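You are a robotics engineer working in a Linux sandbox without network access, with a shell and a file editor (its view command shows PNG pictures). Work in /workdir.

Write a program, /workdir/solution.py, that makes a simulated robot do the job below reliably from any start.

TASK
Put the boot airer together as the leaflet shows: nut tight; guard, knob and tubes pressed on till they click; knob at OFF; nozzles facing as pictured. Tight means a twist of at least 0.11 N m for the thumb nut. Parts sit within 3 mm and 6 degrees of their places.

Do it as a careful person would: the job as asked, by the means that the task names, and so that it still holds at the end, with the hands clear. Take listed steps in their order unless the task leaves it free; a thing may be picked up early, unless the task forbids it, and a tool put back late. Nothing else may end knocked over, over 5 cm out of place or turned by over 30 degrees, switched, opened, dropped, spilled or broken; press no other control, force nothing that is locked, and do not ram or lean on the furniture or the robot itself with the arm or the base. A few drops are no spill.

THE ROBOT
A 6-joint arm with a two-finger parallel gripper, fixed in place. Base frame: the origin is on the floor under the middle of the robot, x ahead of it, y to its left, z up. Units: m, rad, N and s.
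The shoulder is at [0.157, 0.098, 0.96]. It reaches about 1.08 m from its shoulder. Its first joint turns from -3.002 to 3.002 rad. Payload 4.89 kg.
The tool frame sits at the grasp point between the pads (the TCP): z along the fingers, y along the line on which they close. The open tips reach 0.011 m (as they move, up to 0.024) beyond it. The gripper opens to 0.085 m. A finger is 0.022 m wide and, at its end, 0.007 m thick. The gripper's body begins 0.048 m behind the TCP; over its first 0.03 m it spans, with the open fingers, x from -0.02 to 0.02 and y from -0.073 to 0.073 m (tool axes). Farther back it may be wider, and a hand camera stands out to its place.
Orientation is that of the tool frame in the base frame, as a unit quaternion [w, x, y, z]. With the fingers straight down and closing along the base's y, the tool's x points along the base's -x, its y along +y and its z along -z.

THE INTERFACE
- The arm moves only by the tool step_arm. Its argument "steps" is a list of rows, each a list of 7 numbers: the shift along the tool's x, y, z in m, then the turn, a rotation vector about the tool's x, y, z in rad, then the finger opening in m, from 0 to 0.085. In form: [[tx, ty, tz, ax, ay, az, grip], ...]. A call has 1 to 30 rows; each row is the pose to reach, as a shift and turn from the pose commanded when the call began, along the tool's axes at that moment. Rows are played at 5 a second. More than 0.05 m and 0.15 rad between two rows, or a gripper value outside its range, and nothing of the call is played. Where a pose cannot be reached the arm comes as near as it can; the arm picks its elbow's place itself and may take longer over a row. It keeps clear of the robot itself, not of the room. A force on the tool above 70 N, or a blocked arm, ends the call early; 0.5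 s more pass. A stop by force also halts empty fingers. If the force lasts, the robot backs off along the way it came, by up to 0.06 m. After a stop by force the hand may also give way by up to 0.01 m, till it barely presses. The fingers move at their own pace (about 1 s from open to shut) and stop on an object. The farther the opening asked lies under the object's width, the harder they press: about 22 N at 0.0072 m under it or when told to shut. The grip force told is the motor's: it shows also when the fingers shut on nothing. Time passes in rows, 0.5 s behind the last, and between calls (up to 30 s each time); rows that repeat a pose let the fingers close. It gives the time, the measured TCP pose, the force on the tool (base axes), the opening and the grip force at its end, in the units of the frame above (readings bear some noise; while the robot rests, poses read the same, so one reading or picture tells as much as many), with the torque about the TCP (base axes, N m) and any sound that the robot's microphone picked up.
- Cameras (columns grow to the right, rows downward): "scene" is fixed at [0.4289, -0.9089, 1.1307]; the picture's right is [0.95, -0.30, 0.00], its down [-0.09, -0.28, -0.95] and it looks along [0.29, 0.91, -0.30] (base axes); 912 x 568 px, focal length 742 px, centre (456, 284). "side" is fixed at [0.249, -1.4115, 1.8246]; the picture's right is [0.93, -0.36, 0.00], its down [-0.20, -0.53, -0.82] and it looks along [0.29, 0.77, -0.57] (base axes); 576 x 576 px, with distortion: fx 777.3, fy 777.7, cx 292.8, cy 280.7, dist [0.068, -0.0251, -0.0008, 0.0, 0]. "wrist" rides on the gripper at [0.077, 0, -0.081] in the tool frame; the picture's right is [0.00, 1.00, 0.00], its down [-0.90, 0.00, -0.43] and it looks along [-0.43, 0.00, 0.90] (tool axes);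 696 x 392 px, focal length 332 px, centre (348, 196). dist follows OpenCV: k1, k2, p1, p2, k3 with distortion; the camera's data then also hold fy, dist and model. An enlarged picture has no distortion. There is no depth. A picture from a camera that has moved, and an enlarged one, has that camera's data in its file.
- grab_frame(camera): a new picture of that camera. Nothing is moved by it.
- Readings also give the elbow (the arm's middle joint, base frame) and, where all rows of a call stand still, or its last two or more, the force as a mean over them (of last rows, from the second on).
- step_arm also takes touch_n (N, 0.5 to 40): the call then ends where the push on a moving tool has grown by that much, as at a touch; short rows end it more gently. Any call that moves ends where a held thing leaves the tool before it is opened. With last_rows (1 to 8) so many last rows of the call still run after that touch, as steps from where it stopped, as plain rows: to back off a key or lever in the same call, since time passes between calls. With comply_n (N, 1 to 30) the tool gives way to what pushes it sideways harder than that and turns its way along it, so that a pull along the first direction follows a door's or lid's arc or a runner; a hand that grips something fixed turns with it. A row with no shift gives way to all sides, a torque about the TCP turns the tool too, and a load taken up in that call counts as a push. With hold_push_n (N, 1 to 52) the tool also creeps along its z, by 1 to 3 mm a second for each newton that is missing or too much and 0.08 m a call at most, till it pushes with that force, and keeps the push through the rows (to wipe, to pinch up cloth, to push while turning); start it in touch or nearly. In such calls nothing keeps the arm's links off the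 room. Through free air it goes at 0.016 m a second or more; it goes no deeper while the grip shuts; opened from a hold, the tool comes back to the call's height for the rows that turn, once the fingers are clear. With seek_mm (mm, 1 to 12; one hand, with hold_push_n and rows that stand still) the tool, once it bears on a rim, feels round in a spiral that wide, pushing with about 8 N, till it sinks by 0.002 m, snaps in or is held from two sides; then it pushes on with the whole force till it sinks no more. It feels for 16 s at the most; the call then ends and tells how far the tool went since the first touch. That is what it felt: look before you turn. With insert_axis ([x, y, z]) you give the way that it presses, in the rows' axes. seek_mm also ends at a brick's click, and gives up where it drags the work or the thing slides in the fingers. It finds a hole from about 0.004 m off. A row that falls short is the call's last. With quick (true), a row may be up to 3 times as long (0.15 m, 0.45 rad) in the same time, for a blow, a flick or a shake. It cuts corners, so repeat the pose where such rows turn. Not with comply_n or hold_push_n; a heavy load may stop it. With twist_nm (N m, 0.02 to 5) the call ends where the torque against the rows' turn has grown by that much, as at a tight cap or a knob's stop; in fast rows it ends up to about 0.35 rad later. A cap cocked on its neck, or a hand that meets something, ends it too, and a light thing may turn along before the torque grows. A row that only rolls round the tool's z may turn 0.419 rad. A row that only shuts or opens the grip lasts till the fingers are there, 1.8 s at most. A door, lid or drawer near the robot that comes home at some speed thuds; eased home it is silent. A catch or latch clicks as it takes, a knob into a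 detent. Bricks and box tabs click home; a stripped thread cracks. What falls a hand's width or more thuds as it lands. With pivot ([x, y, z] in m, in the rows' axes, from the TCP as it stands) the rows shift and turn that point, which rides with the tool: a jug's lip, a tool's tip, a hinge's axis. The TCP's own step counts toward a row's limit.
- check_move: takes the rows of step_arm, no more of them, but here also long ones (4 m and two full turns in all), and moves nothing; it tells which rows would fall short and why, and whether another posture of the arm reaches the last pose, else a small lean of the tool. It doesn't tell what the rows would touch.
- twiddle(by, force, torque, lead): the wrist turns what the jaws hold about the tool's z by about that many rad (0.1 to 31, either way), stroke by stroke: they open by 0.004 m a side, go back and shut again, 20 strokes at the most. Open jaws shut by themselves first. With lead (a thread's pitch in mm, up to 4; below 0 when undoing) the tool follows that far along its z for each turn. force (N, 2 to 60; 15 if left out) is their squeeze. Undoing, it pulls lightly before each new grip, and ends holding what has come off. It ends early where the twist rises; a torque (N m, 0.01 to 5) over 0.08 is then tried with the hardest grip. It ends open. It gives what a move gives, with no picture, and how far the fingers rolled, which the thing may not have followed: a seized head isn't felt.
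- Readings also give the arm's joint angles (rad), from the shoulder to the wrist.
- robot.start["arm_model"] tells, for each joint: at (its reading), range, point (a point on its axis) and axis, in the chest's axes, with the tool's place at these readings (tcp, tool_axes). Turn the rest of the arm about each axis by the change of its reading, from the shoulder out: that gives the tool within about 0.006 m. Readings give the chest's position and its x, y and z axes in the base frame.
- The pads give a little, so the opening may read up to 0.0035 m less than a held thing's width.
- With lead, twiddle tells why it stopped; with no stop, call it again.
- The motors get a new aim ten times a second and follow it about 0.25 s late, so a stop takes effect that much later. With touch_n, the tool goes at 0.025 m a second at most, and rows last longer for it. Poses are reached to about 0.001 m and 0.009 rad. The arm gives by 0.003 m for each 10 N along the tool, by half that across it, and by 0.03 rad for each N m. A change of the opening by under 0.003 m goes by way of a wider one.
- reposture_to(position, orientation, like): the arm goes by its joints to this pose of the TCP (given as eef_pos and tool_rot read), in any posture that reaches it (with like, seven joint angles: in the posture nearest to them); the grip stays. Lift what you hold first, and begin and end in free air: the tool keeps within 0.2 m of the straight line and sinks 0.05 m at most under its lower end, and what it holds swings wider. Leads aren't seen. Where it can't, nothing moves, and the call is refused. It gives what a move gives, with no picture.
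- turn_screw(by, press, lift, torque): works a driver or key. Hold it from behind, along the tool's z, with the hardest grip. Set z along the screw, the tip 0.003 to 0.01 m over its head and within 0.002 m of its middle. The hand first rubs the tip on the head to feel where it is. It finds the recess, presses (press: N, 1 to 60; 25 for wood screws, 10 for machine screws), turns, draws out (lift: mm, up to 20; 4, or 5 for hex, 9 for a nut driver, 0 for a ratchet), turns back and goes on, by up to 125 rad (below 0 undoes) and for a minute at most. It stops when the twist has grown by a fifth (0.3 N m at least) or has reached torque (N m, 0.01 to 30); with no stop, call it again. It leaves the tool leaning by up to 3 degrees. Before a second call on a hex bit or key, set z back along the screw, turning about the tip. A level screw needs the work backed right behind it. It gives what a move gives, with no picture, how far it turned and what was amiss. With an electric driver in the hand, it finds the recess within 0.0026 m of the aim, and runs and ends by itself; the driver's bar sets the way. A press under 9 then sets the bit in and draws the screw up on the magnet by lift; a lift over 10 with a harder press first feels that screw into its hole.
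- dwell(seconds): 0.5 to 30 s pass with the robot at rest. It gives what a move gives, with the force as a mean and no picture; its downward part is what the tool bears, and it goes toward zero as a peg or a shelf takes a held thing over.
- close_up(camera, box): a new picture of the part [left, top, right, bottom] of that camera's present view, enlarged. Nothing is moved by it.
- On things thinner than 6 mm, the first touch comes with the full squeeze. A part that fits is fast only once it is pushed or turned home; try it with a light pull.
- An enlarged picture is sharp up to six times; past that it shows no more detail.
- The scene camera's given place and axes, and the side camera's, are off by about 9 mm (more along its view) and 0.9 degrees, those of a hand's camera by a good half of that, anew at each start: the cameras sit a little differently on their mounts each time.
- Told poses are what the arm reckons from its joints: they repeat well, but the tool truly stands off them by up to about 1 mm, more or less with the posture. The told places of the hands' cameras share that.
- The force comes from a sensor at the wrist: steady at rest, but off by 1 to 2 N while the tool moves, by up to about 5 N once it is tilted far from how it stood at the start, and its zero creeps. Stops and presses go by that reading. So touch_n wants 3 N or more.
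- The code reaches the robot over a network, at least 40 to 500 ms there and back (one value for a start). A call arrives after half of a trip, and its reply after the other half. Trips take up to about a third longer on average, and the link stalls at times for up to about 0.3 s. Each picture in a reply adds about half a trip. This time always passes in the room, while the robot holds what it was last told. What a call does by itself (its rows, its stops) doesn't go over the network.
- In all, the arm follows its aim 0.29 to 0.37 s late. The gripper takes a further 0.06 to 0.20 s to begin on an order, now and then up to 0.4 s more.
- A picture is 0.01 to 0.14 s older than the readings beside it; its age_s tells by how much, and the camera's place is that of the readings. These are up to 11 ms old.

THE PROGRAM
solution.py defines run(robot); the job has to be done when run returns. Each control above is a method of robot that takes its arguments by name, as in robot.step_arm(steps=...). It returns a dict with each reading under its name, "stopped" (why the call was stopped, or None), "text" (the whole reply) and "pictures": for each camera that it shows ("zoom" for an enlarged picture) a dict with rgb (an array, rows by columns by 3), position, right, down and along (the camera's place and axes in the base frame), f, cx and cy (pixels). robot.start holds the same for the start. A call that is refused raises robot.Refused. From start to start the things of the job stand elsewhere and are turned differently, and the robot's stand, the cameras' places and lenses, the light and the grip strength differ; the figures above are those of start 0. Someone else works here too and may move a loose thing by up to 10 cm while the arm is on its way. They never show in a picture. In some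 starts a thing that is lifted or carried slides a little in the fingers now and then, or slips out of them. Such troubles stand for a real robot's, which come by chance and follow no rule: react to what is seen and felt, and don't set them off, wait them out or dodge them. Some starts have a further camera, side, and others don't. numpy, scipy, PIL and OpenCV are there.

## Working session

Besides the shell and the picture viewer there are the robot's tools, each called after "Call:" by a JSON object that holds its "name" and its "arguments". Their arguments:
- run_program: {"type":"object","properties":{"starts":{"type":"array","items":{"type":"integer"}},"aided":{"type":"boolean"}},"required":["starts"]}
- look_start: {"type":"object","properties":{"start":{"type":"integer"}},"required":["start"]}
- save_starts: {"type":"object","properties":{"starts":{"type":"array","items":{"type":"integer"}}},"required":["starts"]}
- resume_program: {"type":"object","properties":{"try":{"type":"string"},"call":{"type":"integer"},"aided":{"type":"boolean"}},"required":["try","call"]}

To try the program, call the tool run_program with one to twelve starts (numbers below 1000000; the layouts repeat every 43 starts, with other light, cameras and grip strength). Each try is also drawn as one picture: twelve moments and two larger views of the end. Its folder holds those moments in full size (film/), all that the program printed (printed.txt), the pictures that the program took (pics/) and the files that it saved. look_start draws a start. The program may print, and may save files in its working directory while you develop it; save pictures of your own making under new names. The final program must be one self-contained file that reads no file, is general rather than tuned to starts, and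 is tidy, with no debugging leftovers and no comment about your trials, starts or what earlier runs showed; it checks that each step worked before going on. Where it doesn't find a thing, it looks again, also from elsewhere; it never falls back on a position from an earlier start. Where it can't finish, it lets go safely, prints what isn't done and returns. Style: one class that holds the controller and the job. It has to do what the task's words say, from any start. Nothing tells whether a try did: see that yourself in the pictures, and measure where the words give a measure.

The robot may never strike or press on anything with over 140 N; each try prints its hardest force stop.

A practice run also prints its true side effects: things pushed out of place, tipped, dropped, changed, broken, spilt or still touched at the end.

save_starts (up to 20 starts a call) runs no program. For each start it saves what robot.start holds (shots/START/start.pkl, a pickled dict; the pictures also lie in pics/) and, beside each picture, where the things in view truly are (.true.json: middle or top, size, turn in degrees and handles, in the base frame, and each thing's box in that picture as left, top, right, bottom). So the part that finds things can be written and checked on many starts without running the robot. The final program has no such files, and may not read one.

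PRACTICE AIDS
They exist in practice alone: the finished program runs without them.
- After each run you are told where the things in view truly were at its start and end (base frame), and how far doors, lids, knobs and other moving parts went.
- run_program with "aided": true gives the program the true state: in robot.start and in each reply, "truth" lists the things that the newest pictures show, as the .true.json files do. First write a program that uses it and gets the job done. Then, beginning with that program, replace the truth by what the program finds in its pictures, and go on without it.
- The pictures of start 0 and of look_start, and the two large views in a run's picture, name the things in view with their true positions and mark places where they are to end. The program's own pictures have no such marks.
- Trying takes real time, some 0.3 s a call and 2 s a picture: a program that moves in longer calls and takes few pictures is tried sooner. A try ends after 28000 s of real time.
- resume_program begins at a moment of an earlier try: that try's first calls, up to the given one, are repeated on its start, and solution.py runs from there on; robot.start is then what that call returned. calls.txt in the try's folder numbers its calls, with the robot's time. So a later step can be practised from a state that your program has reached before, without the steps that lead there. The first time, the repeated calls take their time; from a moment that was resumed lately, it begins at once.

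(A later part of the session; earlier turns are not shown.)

```bash
cd /workdir; cat dev/p3_move.py
```

```text
    # -------------------------------------------------------------------- motion

    def note(self, reply):
        """Takes in a reply's readings; tells whether the call was stopped."""
        w, *xyz = reply["tool_rot"]
        self.tool = (shift(reply["eef_pos"] + self.bias[:3]) @ turn(self.bias[3:])
                     @ turn(Rotation.from_quat([*xyz, w]).as_rotvec()))
        self.width, self.now = reply["gripper_width"], reply
        self.sounds += str(reply.get("heard") or "")
        if reply["stopped"] or reply.get("heard"): self.log("   ", reply["stopped"], reply.get("heard"), reply["contact_force"])  #DEV
        return bool(reply["stopped"])

    def play(self, poses, **options):
        """Moves the tool through the poses; tells whether something stopped it."""
        for first in range(0, len(poses), 22):
            steps = [inv(self.tool) @ pose for pose in poses[first:first + 22]]
            rows = [np.r_[step[:3, 3], rotvec(step), self.opening].tolist() for step in steps]
            if self.note(self.robot.step_arm(steps=rows + rows[-1:], **options)):
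                return True
        return False

    def glide(self, target, step=0.045, **options):
        return self.play(line(self.tool, target, step), **options)

    def settle(self, target):
        """Moves to a pose, then makes up for what the arm fell short of it."""
        if not self.glide(target, touch_n=8):
            self.glide(target)

    def grip(self, opening):
        self.opening = float(np.clip(opening, 0, OPEN))
        self.note(self.robot.step_arm(steps=[[0, 0, 0, 0, 0, 0, self.opening]] * 2))

    @staticmethod
    def cargo(opening, load=None):
        """Balls that cover the hand and what it holds, in the tool frame."""
        balls = hand_skin(round(opening / MM))
        if load is None:
            return balls
        held = load.kind.skin
        return np.vstack([balls, np.c_[apply(load.hold, held[:, :3]), held[:, 3]]])

    @staticmethod
    def leeway(pose, balls, bodies, enough=0.03):
        """The room that the arm and the tool's balls have at a pose; negative if there is none."""
        angles = posture(pose)
        if angles is None:
            return -1.0
        links = stance(angles)[1]
        if norm(links[:19, :3] - apply(pose @ CAMERA, -Z * 0.02)).min() < 0.09:
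            return -1.0
        room = gap(np.c_[apply(pose, balls[:, :3]), balls[:, 3]], bodies, enough)
        return room if room < 0 else gap(links + [0, 0, 0, 0.012], bodies, room)

    def raised(self, pose, balls, level, room):
        """The pose lifted till all is above a level, and drawn in till it is in reach and has room."""
        lift = max(0, self.board[2, 3] + level - apply(pose, balls[:, :3])[:, 2].min())
        inward = unit((SHOULDER - pose[:3, 3]) * [1, 1, 0])
        options = [shift(Z * lift + inward * pull) @ pose for pull in np.arange(0, 0.25, 0.01)]
        walls = moved(self.board, WALL_AND_SHELF)
        return next((option for option in options if self.leeway(option, balls, walls, room) >= room), None)

    def is_clear(self, poses):
        balls, bodies = self.cargo(max(self.width, self.opening), self.load), self.obstacles()
        return all(self.leeway(pose, balls, bodies) > 0 for pose in poses)

    def route(self, target):
        """A way to the target, over everything on the bench unless it is close by; None if there is none."""
        if len(line(self.tool, target)) < 4 and self.is_clear(line(self.tool, target, 0.01)):
            return line(self.tool, target)
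        balls = self.cargo(max(self.width, self.opening), self.load)
        bodies = self.obstacles()
        tight = min(0, *(gap(np.c_[apply(end, balls[:, :3]), balls[:, 3]], bodies)
                         for end in (self.tool, target))) - MM
        for cant, room, level in product((1, 0.6), (0.015, 0.06), np.arange(0.145, 0.36, 0.03)):
            up, over = (self.raised(end, balls, level, room) for end in (self.tool, target))
            if up is None or over is None:
                continue
            stops = [posture(up), posture(over)]
            stops[1:1] = [angles * [1, 1, 1, 1, cant, 1] for angles in stops if cant < 1]
            across = [pose for a, b in zip(stops, stops[1:]) for pose in sweep(a, b)]
            legs = line(self.tool, up, 0.015) + line(over, target, 0.015)
            if (all(self.leeway(pose, balls, bodies) > 0.012 for pose in across[:-1])
                    and all(self.leeway(pose, balls, bodies) > tight for pose in legs)):
                return line(self.tool, up) + across + line(over, target)
        return None

    def travel(self, target):
        way = self.route(target)
        if way is None:
            raise Setback("there is no clear way for the arm")
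        if self.play(way) or norm(self.tool[:3, 3] - target[:3, 3]) > 0.015:
            raise Setback(f"a move ended early ({self.now['stopped']})")

    def look(self, points=None):
        """A picture from the hand camera, enlarged about the given points."""
        box = np.array([(0, 0), self.lens.rgb.shape[1::-1]])
        if points is not None:
            self.lens.pose = self.tool @ CAMERA @ self.mount
            pixels = self.project(self.lens, points)
            wanted = np.clip([pixels.min(0) - 14, pixels.max(0) + 14], *box)
            if np.ptp(wanted, axis=0).min() > 24:
                box = wanted
        reply = self.robot.close_up(camera="wrist", box=box.astype(int).ravel().tolist())
        view = self.as_view(reply["pictures"]["zoom"], self.width)
        self.bias += 0.15 * np.r_[view.tool[:3, 3] - self.tool[:3, 3], rotvec(view.tool @ inv(self.tool))]
        self.shots += 1; view.number = self.shots  #DEV
        return view

    def gaze(self, eye, target, yaw=0.0):
        """Brings the camera as near to eye as it can, facing the target; tells whether it could."""
        balls, bodies = self.cargo(OPEN), self.obstacles()
        for share in np.arange(0, 1, 0.04):
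            place = eye + share * (HOME - eye) * [1, 1, 0]
            pose = (shift(place) @ turn(swing(-Z, target - place)) @ turn(Z * (yaw - 90) * DEG)
                    @ DOWN @ inv(CAMERA))
            if self.leeway(pose, balls, bodies) > 0.025 and self.route(pose):
                self.travel(pose)
                return True
        return False

    # ------------------------------------------------------------------ planning

    @staticmethod
    @lru_cache(maxsize=None)
    def grasp_pose(style, spin, lean):
        """The tool's pose in the part's frame."""
        lowest = style.height - style.depth * np.cos(lean * DEG) - 11 * abs(np.sin(lean * DEG))
        height = style.height + max(0, style.floor - lowest)
        return (turn(Z * spin * DEG) @ shift(np.array([*style.aside, height]) * MM) @ turn(Y * lean * DEG)
                @ DOWN @ shift(Z * (style.depth * MM - tip(style.width))))

    def seat_pose(self, spot, yaw, height):
        return self.base @ shift(*np.array(spot) * MM, height) @ turn(Z * yaw * DEG)

    def frames(self, part):
        """The part's own frame, spun level if it is round, and also end for end if that is the same."""
        kind, frames = part.kind, [part.pose]
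        if kind.reversible:
            frames.append(part.pose @ about(kind.middle, X * np.pi))
        for frame in frames:
            toward = frame[2, :2] if abs(frame[2, 2]) < 0.997 else self.board[:3, 0] @ frame[:3, :2]
            if frame[2, 2] > -0.4:
                yield frame if kind.period else frame @ turn(Z * np.arctan2(toward[1], toward[0]))

    def crowding(self, poses, balls, floors, others):
        """The cost of having little room at these poses; infinite if there is none."""
        room = 0.006
        for pose in poses:
            if self.leeway(pose, balls, floors, MM) < -0.3 * MM:
                return np.inf
            room = self.leeway(pose, balls, others, room)
            if room < 0:
                return np.inf
        return 4 * (1 - room / 0.006) ** 2

    def choose_grasp(self, part, placing, limit=np.inf):
        """The cheapest way to take a part, or None; placing gives a grasp's further cost and its goal."""
        own = [] if part.kind is SEAL else moved(part.pose, part.kind.bodies)
        floors, others = self.floors() + own, self.clutter(part)
        middle = apply(part.pose, part.kind.middle)
        around = [body for body in others if norm(body.bounds.mean(0)[:2] - middle[:2]) > 5 * MM]
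        options = []
        for frame, style in product(self.frames(part), PINCHES[part.kind]):
            for spin, lean in product(style.spins, style.leans):
                tool = frame @ self.grasp_pose(style, spin, lean)
                if tool[2, 2] < -0.55 and abs(tool[2, 1]) < 0.6 and posture(tool) is not None:
                    cost = (style.cost + style.leans[lean] + angle(tool[:3, 2], -Z) ** 2 * 4
                            + 4 * abs(tool[2, 1]) + 0.3 * angle(tool[:3, 1], Y)
                            + self.doubt * self.chance.random())
                    options += [(cost + 2 * n, frame, style, spin, lean, style.width + slack * MM)
                                for n, slack in enumerate(style.slacks)]
        best = None
        for cost, frame, style, spin, lean, opening in sorted(options, key=lambda entry: entry[0]):
            if cost >= limit:
                break
            grasp = self.grasp_pose(style, spin, lean)
            cost += self.crowding([frame @ grasp @ shift(-Z * back) for back in (0, 0.02, HOVER)],
                                  self.cargo(opening), floors, others)
            if cost < limit and own:
                cost += 25 * ramp(self.leeway(frame @ grasp, self.cargo(style.width), own), -2.5 * MM, -5.5 * MM)
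            if cost < limit:
                cost += self.crowding([shift(Z * up) @ frame @ grasp for up in (0.03, 0.06)],
                                      self.cargo(style.width, Record(kind=part.kind, hold=inv(grasp))),
                                      floors[:1], around) / 2
            if cost < limit:
                extra, goal = placing(frame, style, spin, lean, opening)
                if cost + extra < limit:
                    limit = cost + extra
                    best = Record(cost=limit, part=part, frame=frame, grasp=grasp, opening=opening,
                                  style=style, goal=goal)
                    best.info = (PINCHES[part.kind].index(style), float(spin), lean, round(opening / MM))  #DEV
        return best

    def plan_fitting(self, part, step, spots, limit=np.inf):
        """A plan to bring a part to one of the spots; its goal is (spot, yaw)."""
        floors, others = self.floors(), self.clutter(part)

        @lru_cache(maxsize=None)
        def trouble(style, spin, lean, opening, spot):
            down, above = (self.seat_pose(spot, 0, height) @ self.grasp_pose(style, spin, lean)
                           for height in (step.release, step.hover + 0.01))
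            return (self.crowding([down, above, down @ shift(-Z * HOVER)], self.cargo(opening), floors, others)
                    + 0.8 * angle(down[:3, 1], Y) + 2 * max(0, -down[2, 0]))

        def placing(frame, style, spin, lean, opening):
            if style.soft or (part.kind is SEAL and angle(frame[:3, 2], Z) > 5 * DEG):
                return np.inf, None
            return min((trouble(style, (spin + yaw) % 360, lean, opening, spot), (spot, yaw))
                       for spot in spots for yaw in step.yaws or range(0, 360, 15))

        return self.choose_grasp(part, placing, limit)

    def plan_moving(self, part, place):
        """A plan to set a part down at another place; its goal is the part's pose there."""
        floors, others = self.floors(), self.clutter(part)

        def placing(frame, style, spin, lean, opening):
            if part.kind is SEAL and not style.soft:
                return np.inf, None
            goal = place @ inv(part.pose) @ frame
            down = shift(Z * MM) @ goal @ self.grasp_pose(style, spin, lean)
            poses = [down, shift(Z * HOVER) @ down, down @ shift(-Z * HOVER)]
            return self.crowding(poses, self.cargo(opening), floors, others), goal

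        return self.choose_grasp(part, placing)

    def free_places(self, part):
        """Poses for a part on clear patches of the board: upright, or lying with its top toward the arm."""
        middle, axis = apply(part.pose, part.kind.middle), part.pose[:3, 2]
        level = turn(swing(axis, Z) * (angle(axis, Z) < 55 * DEG or part.kind.height < 0.02))
        bodies = self.clutter(part) + moved(self.base, HEATER) + moved(self.board, SEAL_STANDS)
        places = []
        for spin, patch in product((0, 50, -50, 100, -100), PATCHES):
            patch = apply(self.board, np.array([*patch, 0]) * MM)
            heading = swing(axis * [1, 1, 0], (SHOULDER - patch) * [1, 1, 0]) * (axis[2] < 0.57)
            place = shift(patch) @ turn(heading + Z * spin * DEG) @ level @ shift(-middle) @ part.pose
            place[2, 3] += patch[2] - apply(place, part.kind.points)[:, 2].min()
            balls = np.c_[apply(place, part.kind.skin[:, :3]), part.kind.skin[:, 3]]
            places.append((gap(balls, bodies), place))
        return [place for room, place in sorted(places, key=lambda entry: -entry[0]) if room > 0.018]
```

```bash
cd /workdir; head -c 29000 dev/p4_job.py
```

```text
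    # ------------------------------------------------------------- knowing the bench

    def __init__(self, robot):
        self.robot, self.sounds, self.bias = robot, "", np.zeros(6)
        self.shots = 0  #DEV
        self.note(robot.start)
        self.opening, self.load = OPEN, None
        self.mount, self.cast, self.white = np.eye(4), np.ones(3, np.float32), 210.0
        self.lens = self.as_view(robot.start["pictures"]["wrist"], self.width)
        self.base = self.board = None
        self.parts, self.leaflet = [], []
        self.doubt, self.chance = 0, np.random.default_rng(0)

    def log(self, *words):  #DEV
        with open("log.txt", "a") as f:  #DEV
            print(f"{self.now['clock']:.0f} #{self.shots}", *words, file=f)  #DEV
  #DEV
    def tell(self, pose, frame):  #DEV
        d = inv(frame) @ pose  #DEV
        return "[" + " ".join(f"{v:.1f}" for v in d[:3, 3] / MM) + " | " + " ".join(f"{v:.1f}" for v in rotvec(d) / DEG) + "]"  #DEV
  #DEV
    def keep(self, tag, kind, before, pose, quality, views):  #DEV
        import pickle  #DEV
        with open("fits.pkl", "ab") as f:  #DEV
            pickle.dump(dict(tag=tag, kind=kind.name, before=before, pose=pose, quality=quality, views=[v.number for v in views], width=self.width, tool=self.tool, base=self.base, board=self.board, mount=self.mount, cast=self.cast, white=self.white, bias=self.bias, leaflet=[b.points for b in self.leaflet], parts=[(p.kind.name, p.pose, p.seat) for p in self.parts]), f)  #DEV
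  #DEV
    def floors(self):
        """The solids that parts rest on, which the fingers may come close to."""
        return moved(self.board, BOARD[:1] + SEAL_STANDS + BENCH_TOP) + moved(self.base, HEATER)

    def clutter(self, but=None):
        """All other solids, save the part in the hand and the one given."""
        return (moved(self.board, BOARD[5:] + WALL_AND_SHELF) + self.leaflet
                + [body for part in self.parts if part is not but and part is not self.load
                   for body in moved(part.pose, part.kind.bodies)])

    def obstacles(self, but=None):
        return self.floors() + self.clutter(but)

    def find_base(self):
        for y, pitch in [(0.1, 12), (0.3, 12), (-0.15, 12), (0.1, -5), (0.1, 25)]:
            self.glide(shift(HOME[0], y, HOME[2]) @ turn(Y * -pitch * DEG) @ DOWN)
            view = self.look()
            self.base = self.board = self.spot_base(view)
            if self.base is not None:
                return view
        raise Setback("the heater base was not found")

    def tour(self, stops):
        """Pictures from the camera stops; after a setback the stops are shifted a little."""
        self.opening = OPEN
        offset = min(self.doubt, 3) * self.chance.uniform(-0.02, 0.02, 3) * [1, 1, 0]
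        return [self.look() for eye, target, yaw in stops
                if self.gaze(apply(self.board, eye + offset), apply(self.board, target), yaw)]

    def get_bearings(self):
        """Finds the base, calibrates the hand camera on it and finds the parts."""
        views = [self.find_base()]
        self.leaflet = moved(self.board, LEAFLET_ZONE)
        for self.doubt in range(3):
            views += self.tour(CALIBRATION)
            if self.solve_mount(views):
                break
        else:
            raise Setback("the hand camera could not be calibrated")
        self.board, self.doubt = self.base, 0
        overview = self.tour(SURVEY)
        self.solve_mount(views + overview)
        self.board = self.base
        self.learn_cast(views + overview)
        leaflet = self.find_leaflet(overview[:5])
        if leaflet is not None:
            self.leaflet = moved(leaflet, LEAFLET_STAND)
        self.find_parts(views + overview)
        self.log("base", self.tell(self.base, np.eye(4)), "mount", self.tell(self.mount, np.eye(4)), leaflet is not None)  #DEV

    # -------------------------------------------------------------- handling parts

    def close_look(self, kind, pose, margin=0.008):
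        middle = apply(pose, kind.middle)
        points = apply(pose, kind.points)
        return self.look(points + unit(points - middle) * margin)

    def refit(self, part, start, views, nudges, spread, axes=np.eye(4)):
        """Fits a part near a pose, trying nudged starts as long as the fit is poor."""
        kind, middle = part.kind, apply(start, part.kind.middle)
        hiders = self.in_the_way(self.obstacles(part), views, middle, kind.size + 0.01)
        best = start, 0.0
        for nudge in [(0 * Z, 0 * Z), *nudges]:
            pose, quality = self.fit(kind, nudged(kind, start, *nudge), views, hiders, 5, spread, axes)
            if kind is KNOB:
                pose = self.aim_knob(pose, views)
            pose, quality = self.fit(kind, pose, views, hiders, 2.5, spread, axes)
            if quality > best[1] + 0.03:
                best = pose, quality
            if best[1] > 0.75:
                break
        return best

    def inspect(self, part, views):
        """Measures a loose part in close views; tells whether it is about where it was thought to be."""
        nudges = [(0 * Z, s * 25 * axis) for axis in (X, Y) for s in (-1, 1)]
        nudges += [(s * 7 * axis, 0 * Z) for axis in (X, Y) for s in (-1, 1)]
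        pose, quality = self.refit(part, part.pose, views, nudges, (8, 8, 3, 10, 10, 20))
        self.log("  inspect", round(quality, 2), self.tell(pose, part.pose), self.tell(pose, self.board)); self.keep("inspect", part.kind, part.pose, pose, quality, views)  #DEV
        if quality < 0.45 or self.refit(part, pose, views[-1:], [], (1,) * 6)[1] < 0.3:
            raise Setback(f"the {part.kind.name} is not where it was")
        before, part.pose = part.pose, self.settled(part.kind, pose)
        return norm(apply(part.pose, part.kind.points) - apply(before, part.kind.points)).max() < 3 * MM

    def pick(self, plan, planner):
        """Looks closely at a part, plans anew if need be, and grips it. Gives the plan that was used."""
        part, views = plan.part, []
        for _ in range(5):
            self.log("plan", part.kind.name, round(plan.cost, 1), plan.info, plan.goal if len(plan.goal) == 2 else "aside")  #DEV
            part.pose, self.opening = plan.frame, plan.opening
            near = part.pose @ plan.grasp @ shift(-Z * HOVER)
            lookouts = [] if views else [near @ shift(0, side, -0.085) for side in (0.07, -0.07, 0)]
            stop = next((far for far in lookouts if self.is_clear(line(near, far, 0.02)) and self.route(far)), near)
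            self.travel(stop)
            views.append(self.close_look(part.kind, part.pose))
            if self.inspect(part, views):
                plan.frame = part.pose
                if stop is near:
                    self.take(plan)
                    return plan
            elif (plan := planner()) is None:
                break
        raise Setback(f"no way was found to take the {part.kind.name}")

    def take(self, plan):
        part, style = plan.part, plan.style
        grasp = part.pose @ plan.grasp
        close = grasp @ shift(-Z * 0.03)
        self.glide(close)
        if self.glide(grasp, 0.005, touch_n=5) and norm(self.tool[:3, 3] - grasp[:3, 3]) > 2.5 * MM:
            self.glide(close)
            raise Setback(f"the fingers met something at the {part.kind.name}")
        self.grip(style.width - style.squeeze)
        self.log("  grip", self.tell(self.tool, grasp), self.width, self.now["grip_force"], self.now["contact_force"])  #DEV
        if not style.soft and abs(self.width - style.width) > 4.5 * MM:
            self.grip(plan.opening)
            self.glide(close)
            raise Setback(f"the {part.kind.name} was missed")
        self.load, part.hold, part.plan, self.sounds = part, inv(plan.grasp), plan, ""

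    def holding(self):
        return bool(self.load) and (self.load.plan.style.soft or self.width > self.opening + 1.5 * MM)

    def lift(self):
        """Lifts the gripped part with a light pull; tells whether it came up."""
        above = shift(Z * 0.03) @ self.tool
        for pull in (6, 25 if self.load.kind is SEAL else 6):
            stopped = self.glide(above, 0.005, touch_n=pull)
            if not self.holding():
                raise Setback(f"the {self.load.kind.name} slipped from the fingers")
            if not stopped:
                return True
        return False

    def check_hold(self):
        """Measures how the part sits in the fingers; gives how far it has slid."""
        part = self.load
        if not self.holding():
            raise Setback(f"the {part.kind.name} slipped from the fingers")
        start = self.tool @ part.hold
        view = self.close_look(part.kind, start, 0.012)
        across, along = self.tool[:3, 1], start[:3, 2]
        axes = np.eye(4)
        axes[:3, :3] = np.c_[unit(np.cross(across, along)), across, along]
        nudges = [(way * size, 0 * Z) for way in (along, axes[:3, 0]) for size in (-7, 7)]
        nudges += [(0 * Z, across * s * 14) for s in (-1, 1)] + [(-14 * Z, 0 * Z)]
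        pose, quality = self.refit(part, start, [view], nudges, (5, 1.5, 5, 2, 6, 10), axes)
        self.log("  hold", round(quality, 2), self.tell(pose @ inv(part.hold), self.tool), self.width); self.keep("hold", part.kind, start, pose, quality, [view])  #DEV
        slid = norm(apply(pose, part.kind.points) - apply(start, part.kind.points)).max()
        if quality < (0.4 if slid < 2 * MM else 0.58):
            return 0.0
        part.hold = inv(self.tool) @ pose
        return slid

    def let_go(self):
        part, self.load = self.load, None
        part.pose = self.tool @ part.hold
        self.grip(part.plan.opening)
        self.glide(self.tool @ shift(-Z * HOVER), 0.02)

    def set_down(self, place):
        """Stands the held part at a pose on the bench."""
        self.travel(shift(Z * 0.03) @ place @ inv(self.load.hold))
        if not self.load.plan.style.soft:
            self.check_hold()
        self.glide(shift(-Z * 3 * MM) @ place @ inv(self.load.hold), 0.003, touch_n=4)
        self.let_go()

    def move_aside(self, part, suits):
        """Moves a part to a clear patch that suits; tells whether there was one."""
        for place in self.free_places(part):
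            plan = self.plan_moving(part, place)
            if plan and suits(place):
                carry = place @ inv(part.pose)
                plan = self.pick(plan, lambda: self.plan_moving(part, carry @ part.pose))
                if not self.lift():
                    raise Setback(f"the {part.kind.name} is stuck")
                self.set_down(plan.goal)
                part.shifted = True
                return True
        return False

    def make_reachable(self, part, step, spots):
        """Lays an awkward part where it can be taken well, or else moves a neighbour away."""
        def suits(place):
            before, part.pose = part.pose, place
            plan = self.plan_fitting(part, step, spots, AWKWARD - 1)
            part.pose = before
            return plan is not None

        if self.move_aside(part, suits):
            return True
        middle = apply(part.pose, part.kind.middle)
        neighbours = sorted((other for other in self.parts if other is not part and not other.seat),
                            key=lambda other: norm(other.pose[:3, 3] - middle) - other.kind.height)
        return any(self.move_aside(other, lambda place: norm(place[:3, 3] - middle) > 0.13)
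                   for other in neighbours[:2] if norm(other.pose[:3, 3] - middle) < 0.13)

    def shut_in(self, part):
        """Tells whether the parts that are fitted before this one will keep the arm from it."""
        outward = (part.pose[:3, 3] - SHOULDER) * [1, 1, 0]
        if norm(outward) < FAR:
            return False
        parts, farther = self.parts, Record(kind=part.kind, pose=shift(outward * 0.008) @ part.pose)
        self.parts = [Record(kind=step.kind, pose=self.seat_pose(spot, (step.yaws or [0])[0], step.seat))
                      for step in STEPS[:STEPS.index(STEP_OF[part.kind]) + 1] for spot in step.spots]
        plan = self.choose_grasp(farther, lambda *grasp: (0, None), AWKWARD)
        self.parts = parts
        return plan is None

    def look_ahead(self, current):
        """Brings a far part of a later step nearer while there is still room; tells whether it moved any."""
        return any(self.make_reachable(part, step, step.spots)
                   for step in STEPS[STEPS.index(current) + 1:] for part in self.parts
                   if part.kind is step.kind and not part.shifted and self.shut_in(part))

    # ---------------------------------------------------------------- fitting parts

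    def height(self):
        """How high the held part's underside is over the board."""
        return (inv(self.base) @ self.tool @ self.load.hold)[2, 3]

    def lower(self, height, force, pace=0.003):
        """Lowers the held part straight down to a height or till it pushes with the force."""
        stopped = self.glide(shift(self.base[:3, 2] * (height - self.height())) @ self.tool, pace, touch_n=force)
        self.log("  lower", force, stopped, self.tell(self.tool @ self.load.hold, self.base), self.width)  #DEV

    def insert(self, step, spot, yaw):
        """Brings the held part over its mate and feels it in, down to where it is let go."""
        def over(offset, height):
            return shift(offset) @ self.seat_pose(spot, yaw, height) @ inv(self.load.hold)

        self.travel(over(0 * Z, step.hover))
        depth = step.release - (0 if step.kind is COLLAR else 4 * MM)
        for offset in SPIRAL:
            if self.check_hold() > 3 * MM:
                self.glide(over(offset, step.hover))
                self.check_hold()
            if posture(over(offset, step.release)) is None:
                break
            self.settle(over(offset, step.mouth + 4 * MM))
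            self.lower(depth, 5)
            if step.clicks and "snap" not in self.sounds and self.height() < step.mouth - 2.5 * MM:
                self.lower(depth, 12)
            if "snap" in self.sounds or self.height() < step.release + 3 * MM:
                return
            if self.height() < step.mouth - 6 * MM:
                self.lower(depth, 12)
                return
            self.glide(over(offset, step.hover))
        raise Setback(f"the {step.kind.name} would not go on")

    def press_home(self):
        """Presses the held part on till it clicks; without a click, a light pull has to show it fast."""
        for force in (10, 18, 26, 35):
            if "snap" in self.sounds:
                return
            self.lower(self.height() - 0.004 - force * 0.0003, force, 0.002)
        if "snap" not in self.sounds and self.lift():
            raise Setback(f"the {self.load.kind.name} did not click")

    def start_nut(self):
        """Starts the held nut on its thread."""
        axis = self.seat_pose(MOTOR, 0, 0)[:3, 3]
        stroke = [shift(-Z * PITCH * spin / 2 / np.pi) @ about(axis, -Z * spin) @ self.tool
                  for spin in np.arange(1, 20) * 0.135]
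        self.play(list(takewhile(lambda pose: posture(pose) is not None, stroke)))

    def tighten(self, nut):
        """Runs the nut down its thread till the twist reaches the torque."""
        height = np.clip((inv(self.base) @ nut.pose)[2, 3], 0.078, 0.086)
        grasp = self.seat_pose(MOTOR, 0, height) @ self.grasp_pose(PINCHES[NUT][0], 0, 0)
        self.opening = 0.036
        self.travel(grasp @ shift(-Z * HOVER))
        self.glide(grasp, 0.02)
        for _ in range(6):
            self.note(self.robot.twiddle(by=31, force=15, torque=TIGHT, lead=PITCH / MM))
            self.log("  twiddled", self.tell(self.tool, self.base), self.now["stopped"], self.now.get("fingers rolled"))  #DEV
            if tight := "torque asked" in str(self.now["stopped"]):
                break
        self.glide(self.tool @ shift(-Z * HOVER))
        if not tight:
            raise Setback("the thumb nut did not come tight")

    def clings(self, seal):
        """Tells whether a seal that was let go still hangs on the finger that was inside it."""
        start = self.tool @ shift(-Y * 3.5 * MM) @ seal.hold
        view = self.close_look(SEAL, start, 0.012)
        nudges = [(0 * Z, s * 18 * self.tool[:3, n]) for n in (0, 1) for s in (-1, 1)]
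        pose, quality = self.refit(seal, start, [view], nudges, (3, 4, 3, 12, 12, 10))
        self.log("  clings", round(quality, 2), self.tell(pose, start)); self.keep("clings", SEAL, start, pose, quality, [view])  #DEV
        return quality > 0.45 and norm(pose[:3, 3] - start[:3, 3]) < 0.012

    def shed(self, seal, spot):
        """Wipes a clinging seal off against a bare spigot, so that it comes to lie on the deck."""
        def cost(pose):
            x, y, _ = np.abs(apply(inv(self.base) @ pose, -Y * 0.022)) / MM
            return (self.crowding([pose, pose @ shift(-Y * 0.012)], self.cargo(self.opening, seal),
                                  self.floors(), self.clutter(seal))
                    + max(0, x - 70, y - 140) + angle(pose[:3, 1], Y))

        start = min((self.seat_pose(spot, yaw, (DECK + 2) * MM) @ shift(Y * 0.042)
                     @ self.grasp_pose(BY_THE_WALL, 0, 0) for yaw in range(15, 360, 30)), key=cost)
        for stroke in (0.011, 0.013, 0.012):
            self.travel(start @ shift(-Z * HOVER))
            self.glide(start, 0.005, touch_n=5)
            self.glide(self.tool @ shift(-Y * stroke), 0.002, touch_n=12)
            self.glide(self.tool @ shift(-Z * HOVER), 0.02)
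            if not self.clings(seal):
                break

    def unhook(self, seal, spot):
        """Frees a seal that rides on its spigot's rim: one finger levels it, the other centres it."""
        high = (inv(self.base) @ seal.pose)[:2, 2] * -np.sign(seal.pose[2, 2])
        frame = self.seat_pose(spot, np.arctan2(-high[0], high[1]) / DEG, 0)
        crest = max(apply(inv(frame) @ seal.pose, SEAL.points), key=lambda point: point[2])[1] / MM
        first = min(crest - 1.5, 11)

        def pose(out, height, flip):
            return (frame @ shift(0, out * MM, height * MM) @ turn(X * 14 * DEG)
                    @ shift(0, -self.opening / 2, tip(self.opening)) @ turn(Z * flip) @ DOWN)

        self.opening = 0.042
        balls, others = self.cargo(self.opening), self.clutter(seal)
        flips = [flip for flip in (0, np.pi) if self.leeway(pose(first, 85, flip), balls, others) > 0]
        if flips:
            flip = min(flips, key=lambda flip: angle(pose(0, 0, flip)[:3, 1], Y))
            self.travel(pose(first, 104, flip))
            for self.opening, out, height in ((0.042, first + 2, 84.7), (0.036, 15.8, 84.7), (0.036, 15.8, 81)):
                self.glide(pose(out, height, flip), 0.002, touch_n=4)
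                self.log("  unhook", self.tell(self.tool, pose(out, height, flip))); self.close_look(SEAL, seal.pose, .02)  #DEV
            self.glide(pose(out, 104, flip))

    def push_down(self, seal, spot):
        """Presses a hanging seal level with its spigot's top, then strokes it down to the deck."""
        def pose(spin, height):
            return self.seat_pose(spot, spin, height + tip(0.024)) @ DOWN

        def cost(spin):
            return (self.crowding([pose(spin, 0.064), pose(spin, 0.1)], self.cargo(0.03), self.floors(),
                                  self.clutter(seal))
                    + 30 * abs(pose(spin, 0)[:3, 0] @ seal.pose[:3, 2]) + abs(spin) / 90)

        if apply(inv(self.base) @ seal.pose, SEAL.points)[:, 2].max() > 0.082:
            self.unhook(seal, spot)
        spin = min(range(-150, 151, 15), key=cost)
        self.opening = 0.019
        self.travel(pose(spin, 0.1))
        for opening, depth in ((0.019, 0.076), (0.0275, 0.061)):
            self.grip(opening)
            self.glide(pose(spin, depth), 0.003, touch_n=6)
            self.log("  pushed", self.tell(self.tool, pose(spin, 0)))  #DEV
            on_the_rim = self.tool[2, 3] > pose(spin, 0.082)[2, 3]
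            self.glide(pose(spin, 0.092))
            if on_the_rim:
                break
        self.glide(pose(spin, 0.12))

    def is_seated(self, part, step, spot):
        """Looks at a part on a spot, in doubt also from the sides; tells whether it sits right."""
        kind, views, enough = part.kind, [], 0.35 if step.clicks or part.kind is NUT else 0.55
        yaw = rotvec(inv(self.base) @ part.pose)[2] / DEG
        yaw = min(step.yaws or [yaw], key=lambda right: abs(wrap(right - yaw, 360)))
        seat = self.seat_pose(spot, yaw, step.seat)
        middle = apply(seat, kind.middle)
        nudges = [((part.pose - seat)[:3, 3] / MM, rotvec(part.pose @ inv(seat)) / DEG)]
        nudges += [(Z * up, 0 * Z) for up in (6, 12, 18, 24)] + HANGING * (kind is SEAL)
        for side in (0, 1, -1):
            if side:
                self.opening = OPEN
                self.gaze(middle + (-0.09, 0.06 * side, 0.21), middle)
            views.append(self.close_look(kind, seat, 0.016))
            pose, quality = self.refit(part, seat, views, nudges, (1 + 4 * abs(side),) * 2 + (8, 4, 4, 20))
            self.log("  seated", round(quality, 2), self.tell(pose, seat)); self.keep("seated", kind, seat, pose, quality, views)  #DEV
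            error = inv(seat) @ pose
            if (quality > enough and norm(error[:2, 3]) < 2.5 * MM and -4 * MM < error[2, 3] < 2.2 * MM
                    and angle(error[:3, 2], Z) < 4.5 * DEG
                    and (not step.yaws or abs(rotvec(error)[2]) < 3.5 * DEG)):
                part.pose = seat
                return True
        if quality < enough:
            raise Setback(f"the {kind.name} is not on its seat")
        part.pose = pose
        return False

    def spot_under(self, part, step):
        """The free spot that a part is on, if any."""
        where = apply(inv(self.base) @ part.pose, part.kind.middle)[:2] / MM
        return next((spot for spot in self.free_spots(step) if norm(where - spot) < 7), None)

    def confirm(self, part, step):
        """Counts a part on a spot as fitted if it sits right; a seal is helped down if need be."""
        for remedies_left in (3, 2, 1, 0):
            spot = self.spot_under(part, step)
            if spot and self.is_seated(part, step, spot):
                part.seat = spot
                return True
            if not (remedies_left and part.kind is SEAL and self.spot_under(part, step)):
                return False
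            self.push_down(part, spot)

    def fit_next(self, step):
        """Fits one more part of a step, the most awkward first, or makes it easier to take."""
        spots = self.free_spots(step)
        parts = [part for part in self.parts if part.kind is step.kind and not part.seat]
        if not parts:
            raise Setback(f"a {step.kind.name} was not found")
        astray = [part for part in parts if (inv(self.base) @ part.pose)[2, 3] > 0.045]
        if astray and not step.clicks and step.kind is not NUT and self.confirm(astray[0], step):
            return
        parts = astray or parts
        plans = [plan for plan in (self.plan_fitting(part, step, spots, AWKWARD) for part in parts) if plan]
        plan = max(plans, key=lambda plan: plan.cost) if plans else self.plan_fitting(parts[0], step, spots)
        if not plans and not (plan and parts[0].shifted) and self.make_reachable(parts[0], step, spots):
            return
        if plan is None:
            raise Setback(f"the {step.kind.name} cannot be taken")
        part = plan.part
        spot, yaw = self.pick(plan, lambda: self.plan_fitting(part, step, spots)).goal
        if self.lift():
            self.insert(step, spot, yaw)
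            if step.clicks:
                self.press_home()
            if part.kind is NUT:
                self.start_nut()
        elif not self.spot_under(part, step):
            raise Setback(f"the {step.kind.name} is stuck")
        elif part.kind is KNOB:
            self.glide(self.seat_pose(spot, yaw, self.height()) @ inv(part.hold), twist_nm=0.1)
        self.let_go()
        if part.kind is NUT:
            self.tighten(part)
        if part.kind is SEAL and self.clings(part):
            self.shed(part, spot)
            raise Setback("the seal ring clung to a finger")
        self.confirm(part, step)

    def recover(self):
        """Frees the hand after a setback: what it holds goes back to where it came from."""
        if self.load:
            self.grip(self.opening)
        if not self.holding():
            self.load = None
        elif self.height() > 0.09 or self.lift():
            self.set_down(self.load.pose)
        else:
            self.let_go()

    def free_spots(self, step):
        taken = [part.seat for part in self.parts if part.kind is step.kind]
        return [spot for spot in step.spots if spot not in taken]

    def do_step(self, step):
        self.doubt, fresh = 0, True
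        for _ in range(3 * len(step.spots) + 8):
            try:
                if not fresh:
                    self.recover()
                    self.find_parts(self.tour(SURVEY))
                if self.doubt > 1 or not self.look_ahead(step):
                    self.fit_next(step)
                fresh = True
            except (Setback, self.robot.Refused) as setback:
                print(f"Trying again: {setback}.")
                self.log("SETBACK", setback)  #DEV
                self.doubt, fresh = self.doubt + 1, False
                if self.now["clock"] > 1700: break  #DEV
            if not self.free_spots(step):
                return
        raise Setback(f"the {step.kind.name} could not be fitted")

    def withdraw(self):
        """Leaves the hand empty and clear of everything."""
        for _ in range(3):
            try:
                self.recover()
                self.travel(shift(HOME) @ DOWN)
                return
            except (Setback, self.robot.Refused) as setback:
                print(f"While withdrawing: {setback}.")

    def work(self):
        try:
            self.get_bearings()
            import os  #DEV
            if os.path.exists("/workdir/dev/hook.py"): exec(open("/workdir/dev/hook.py").read(), globals()); hook(self)  #DEV
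            for step in STEPS:
                self.do_step(step)
        except (Setback, self.robot.Refused) as setback:
            print(f"Stopped: {setback}.")
        if self.base is not None:
            self.withdraw()
        missing = [f"{len(self.free_spots(step))} {step.kind.name}" for step in STEPS if self.free_spots(step)]
        print("Not fitted: " + ", ".join(missing) + "." if missing else "The boot airer is assembled.")


def run(robot):
    Assembler(robot).work()
```

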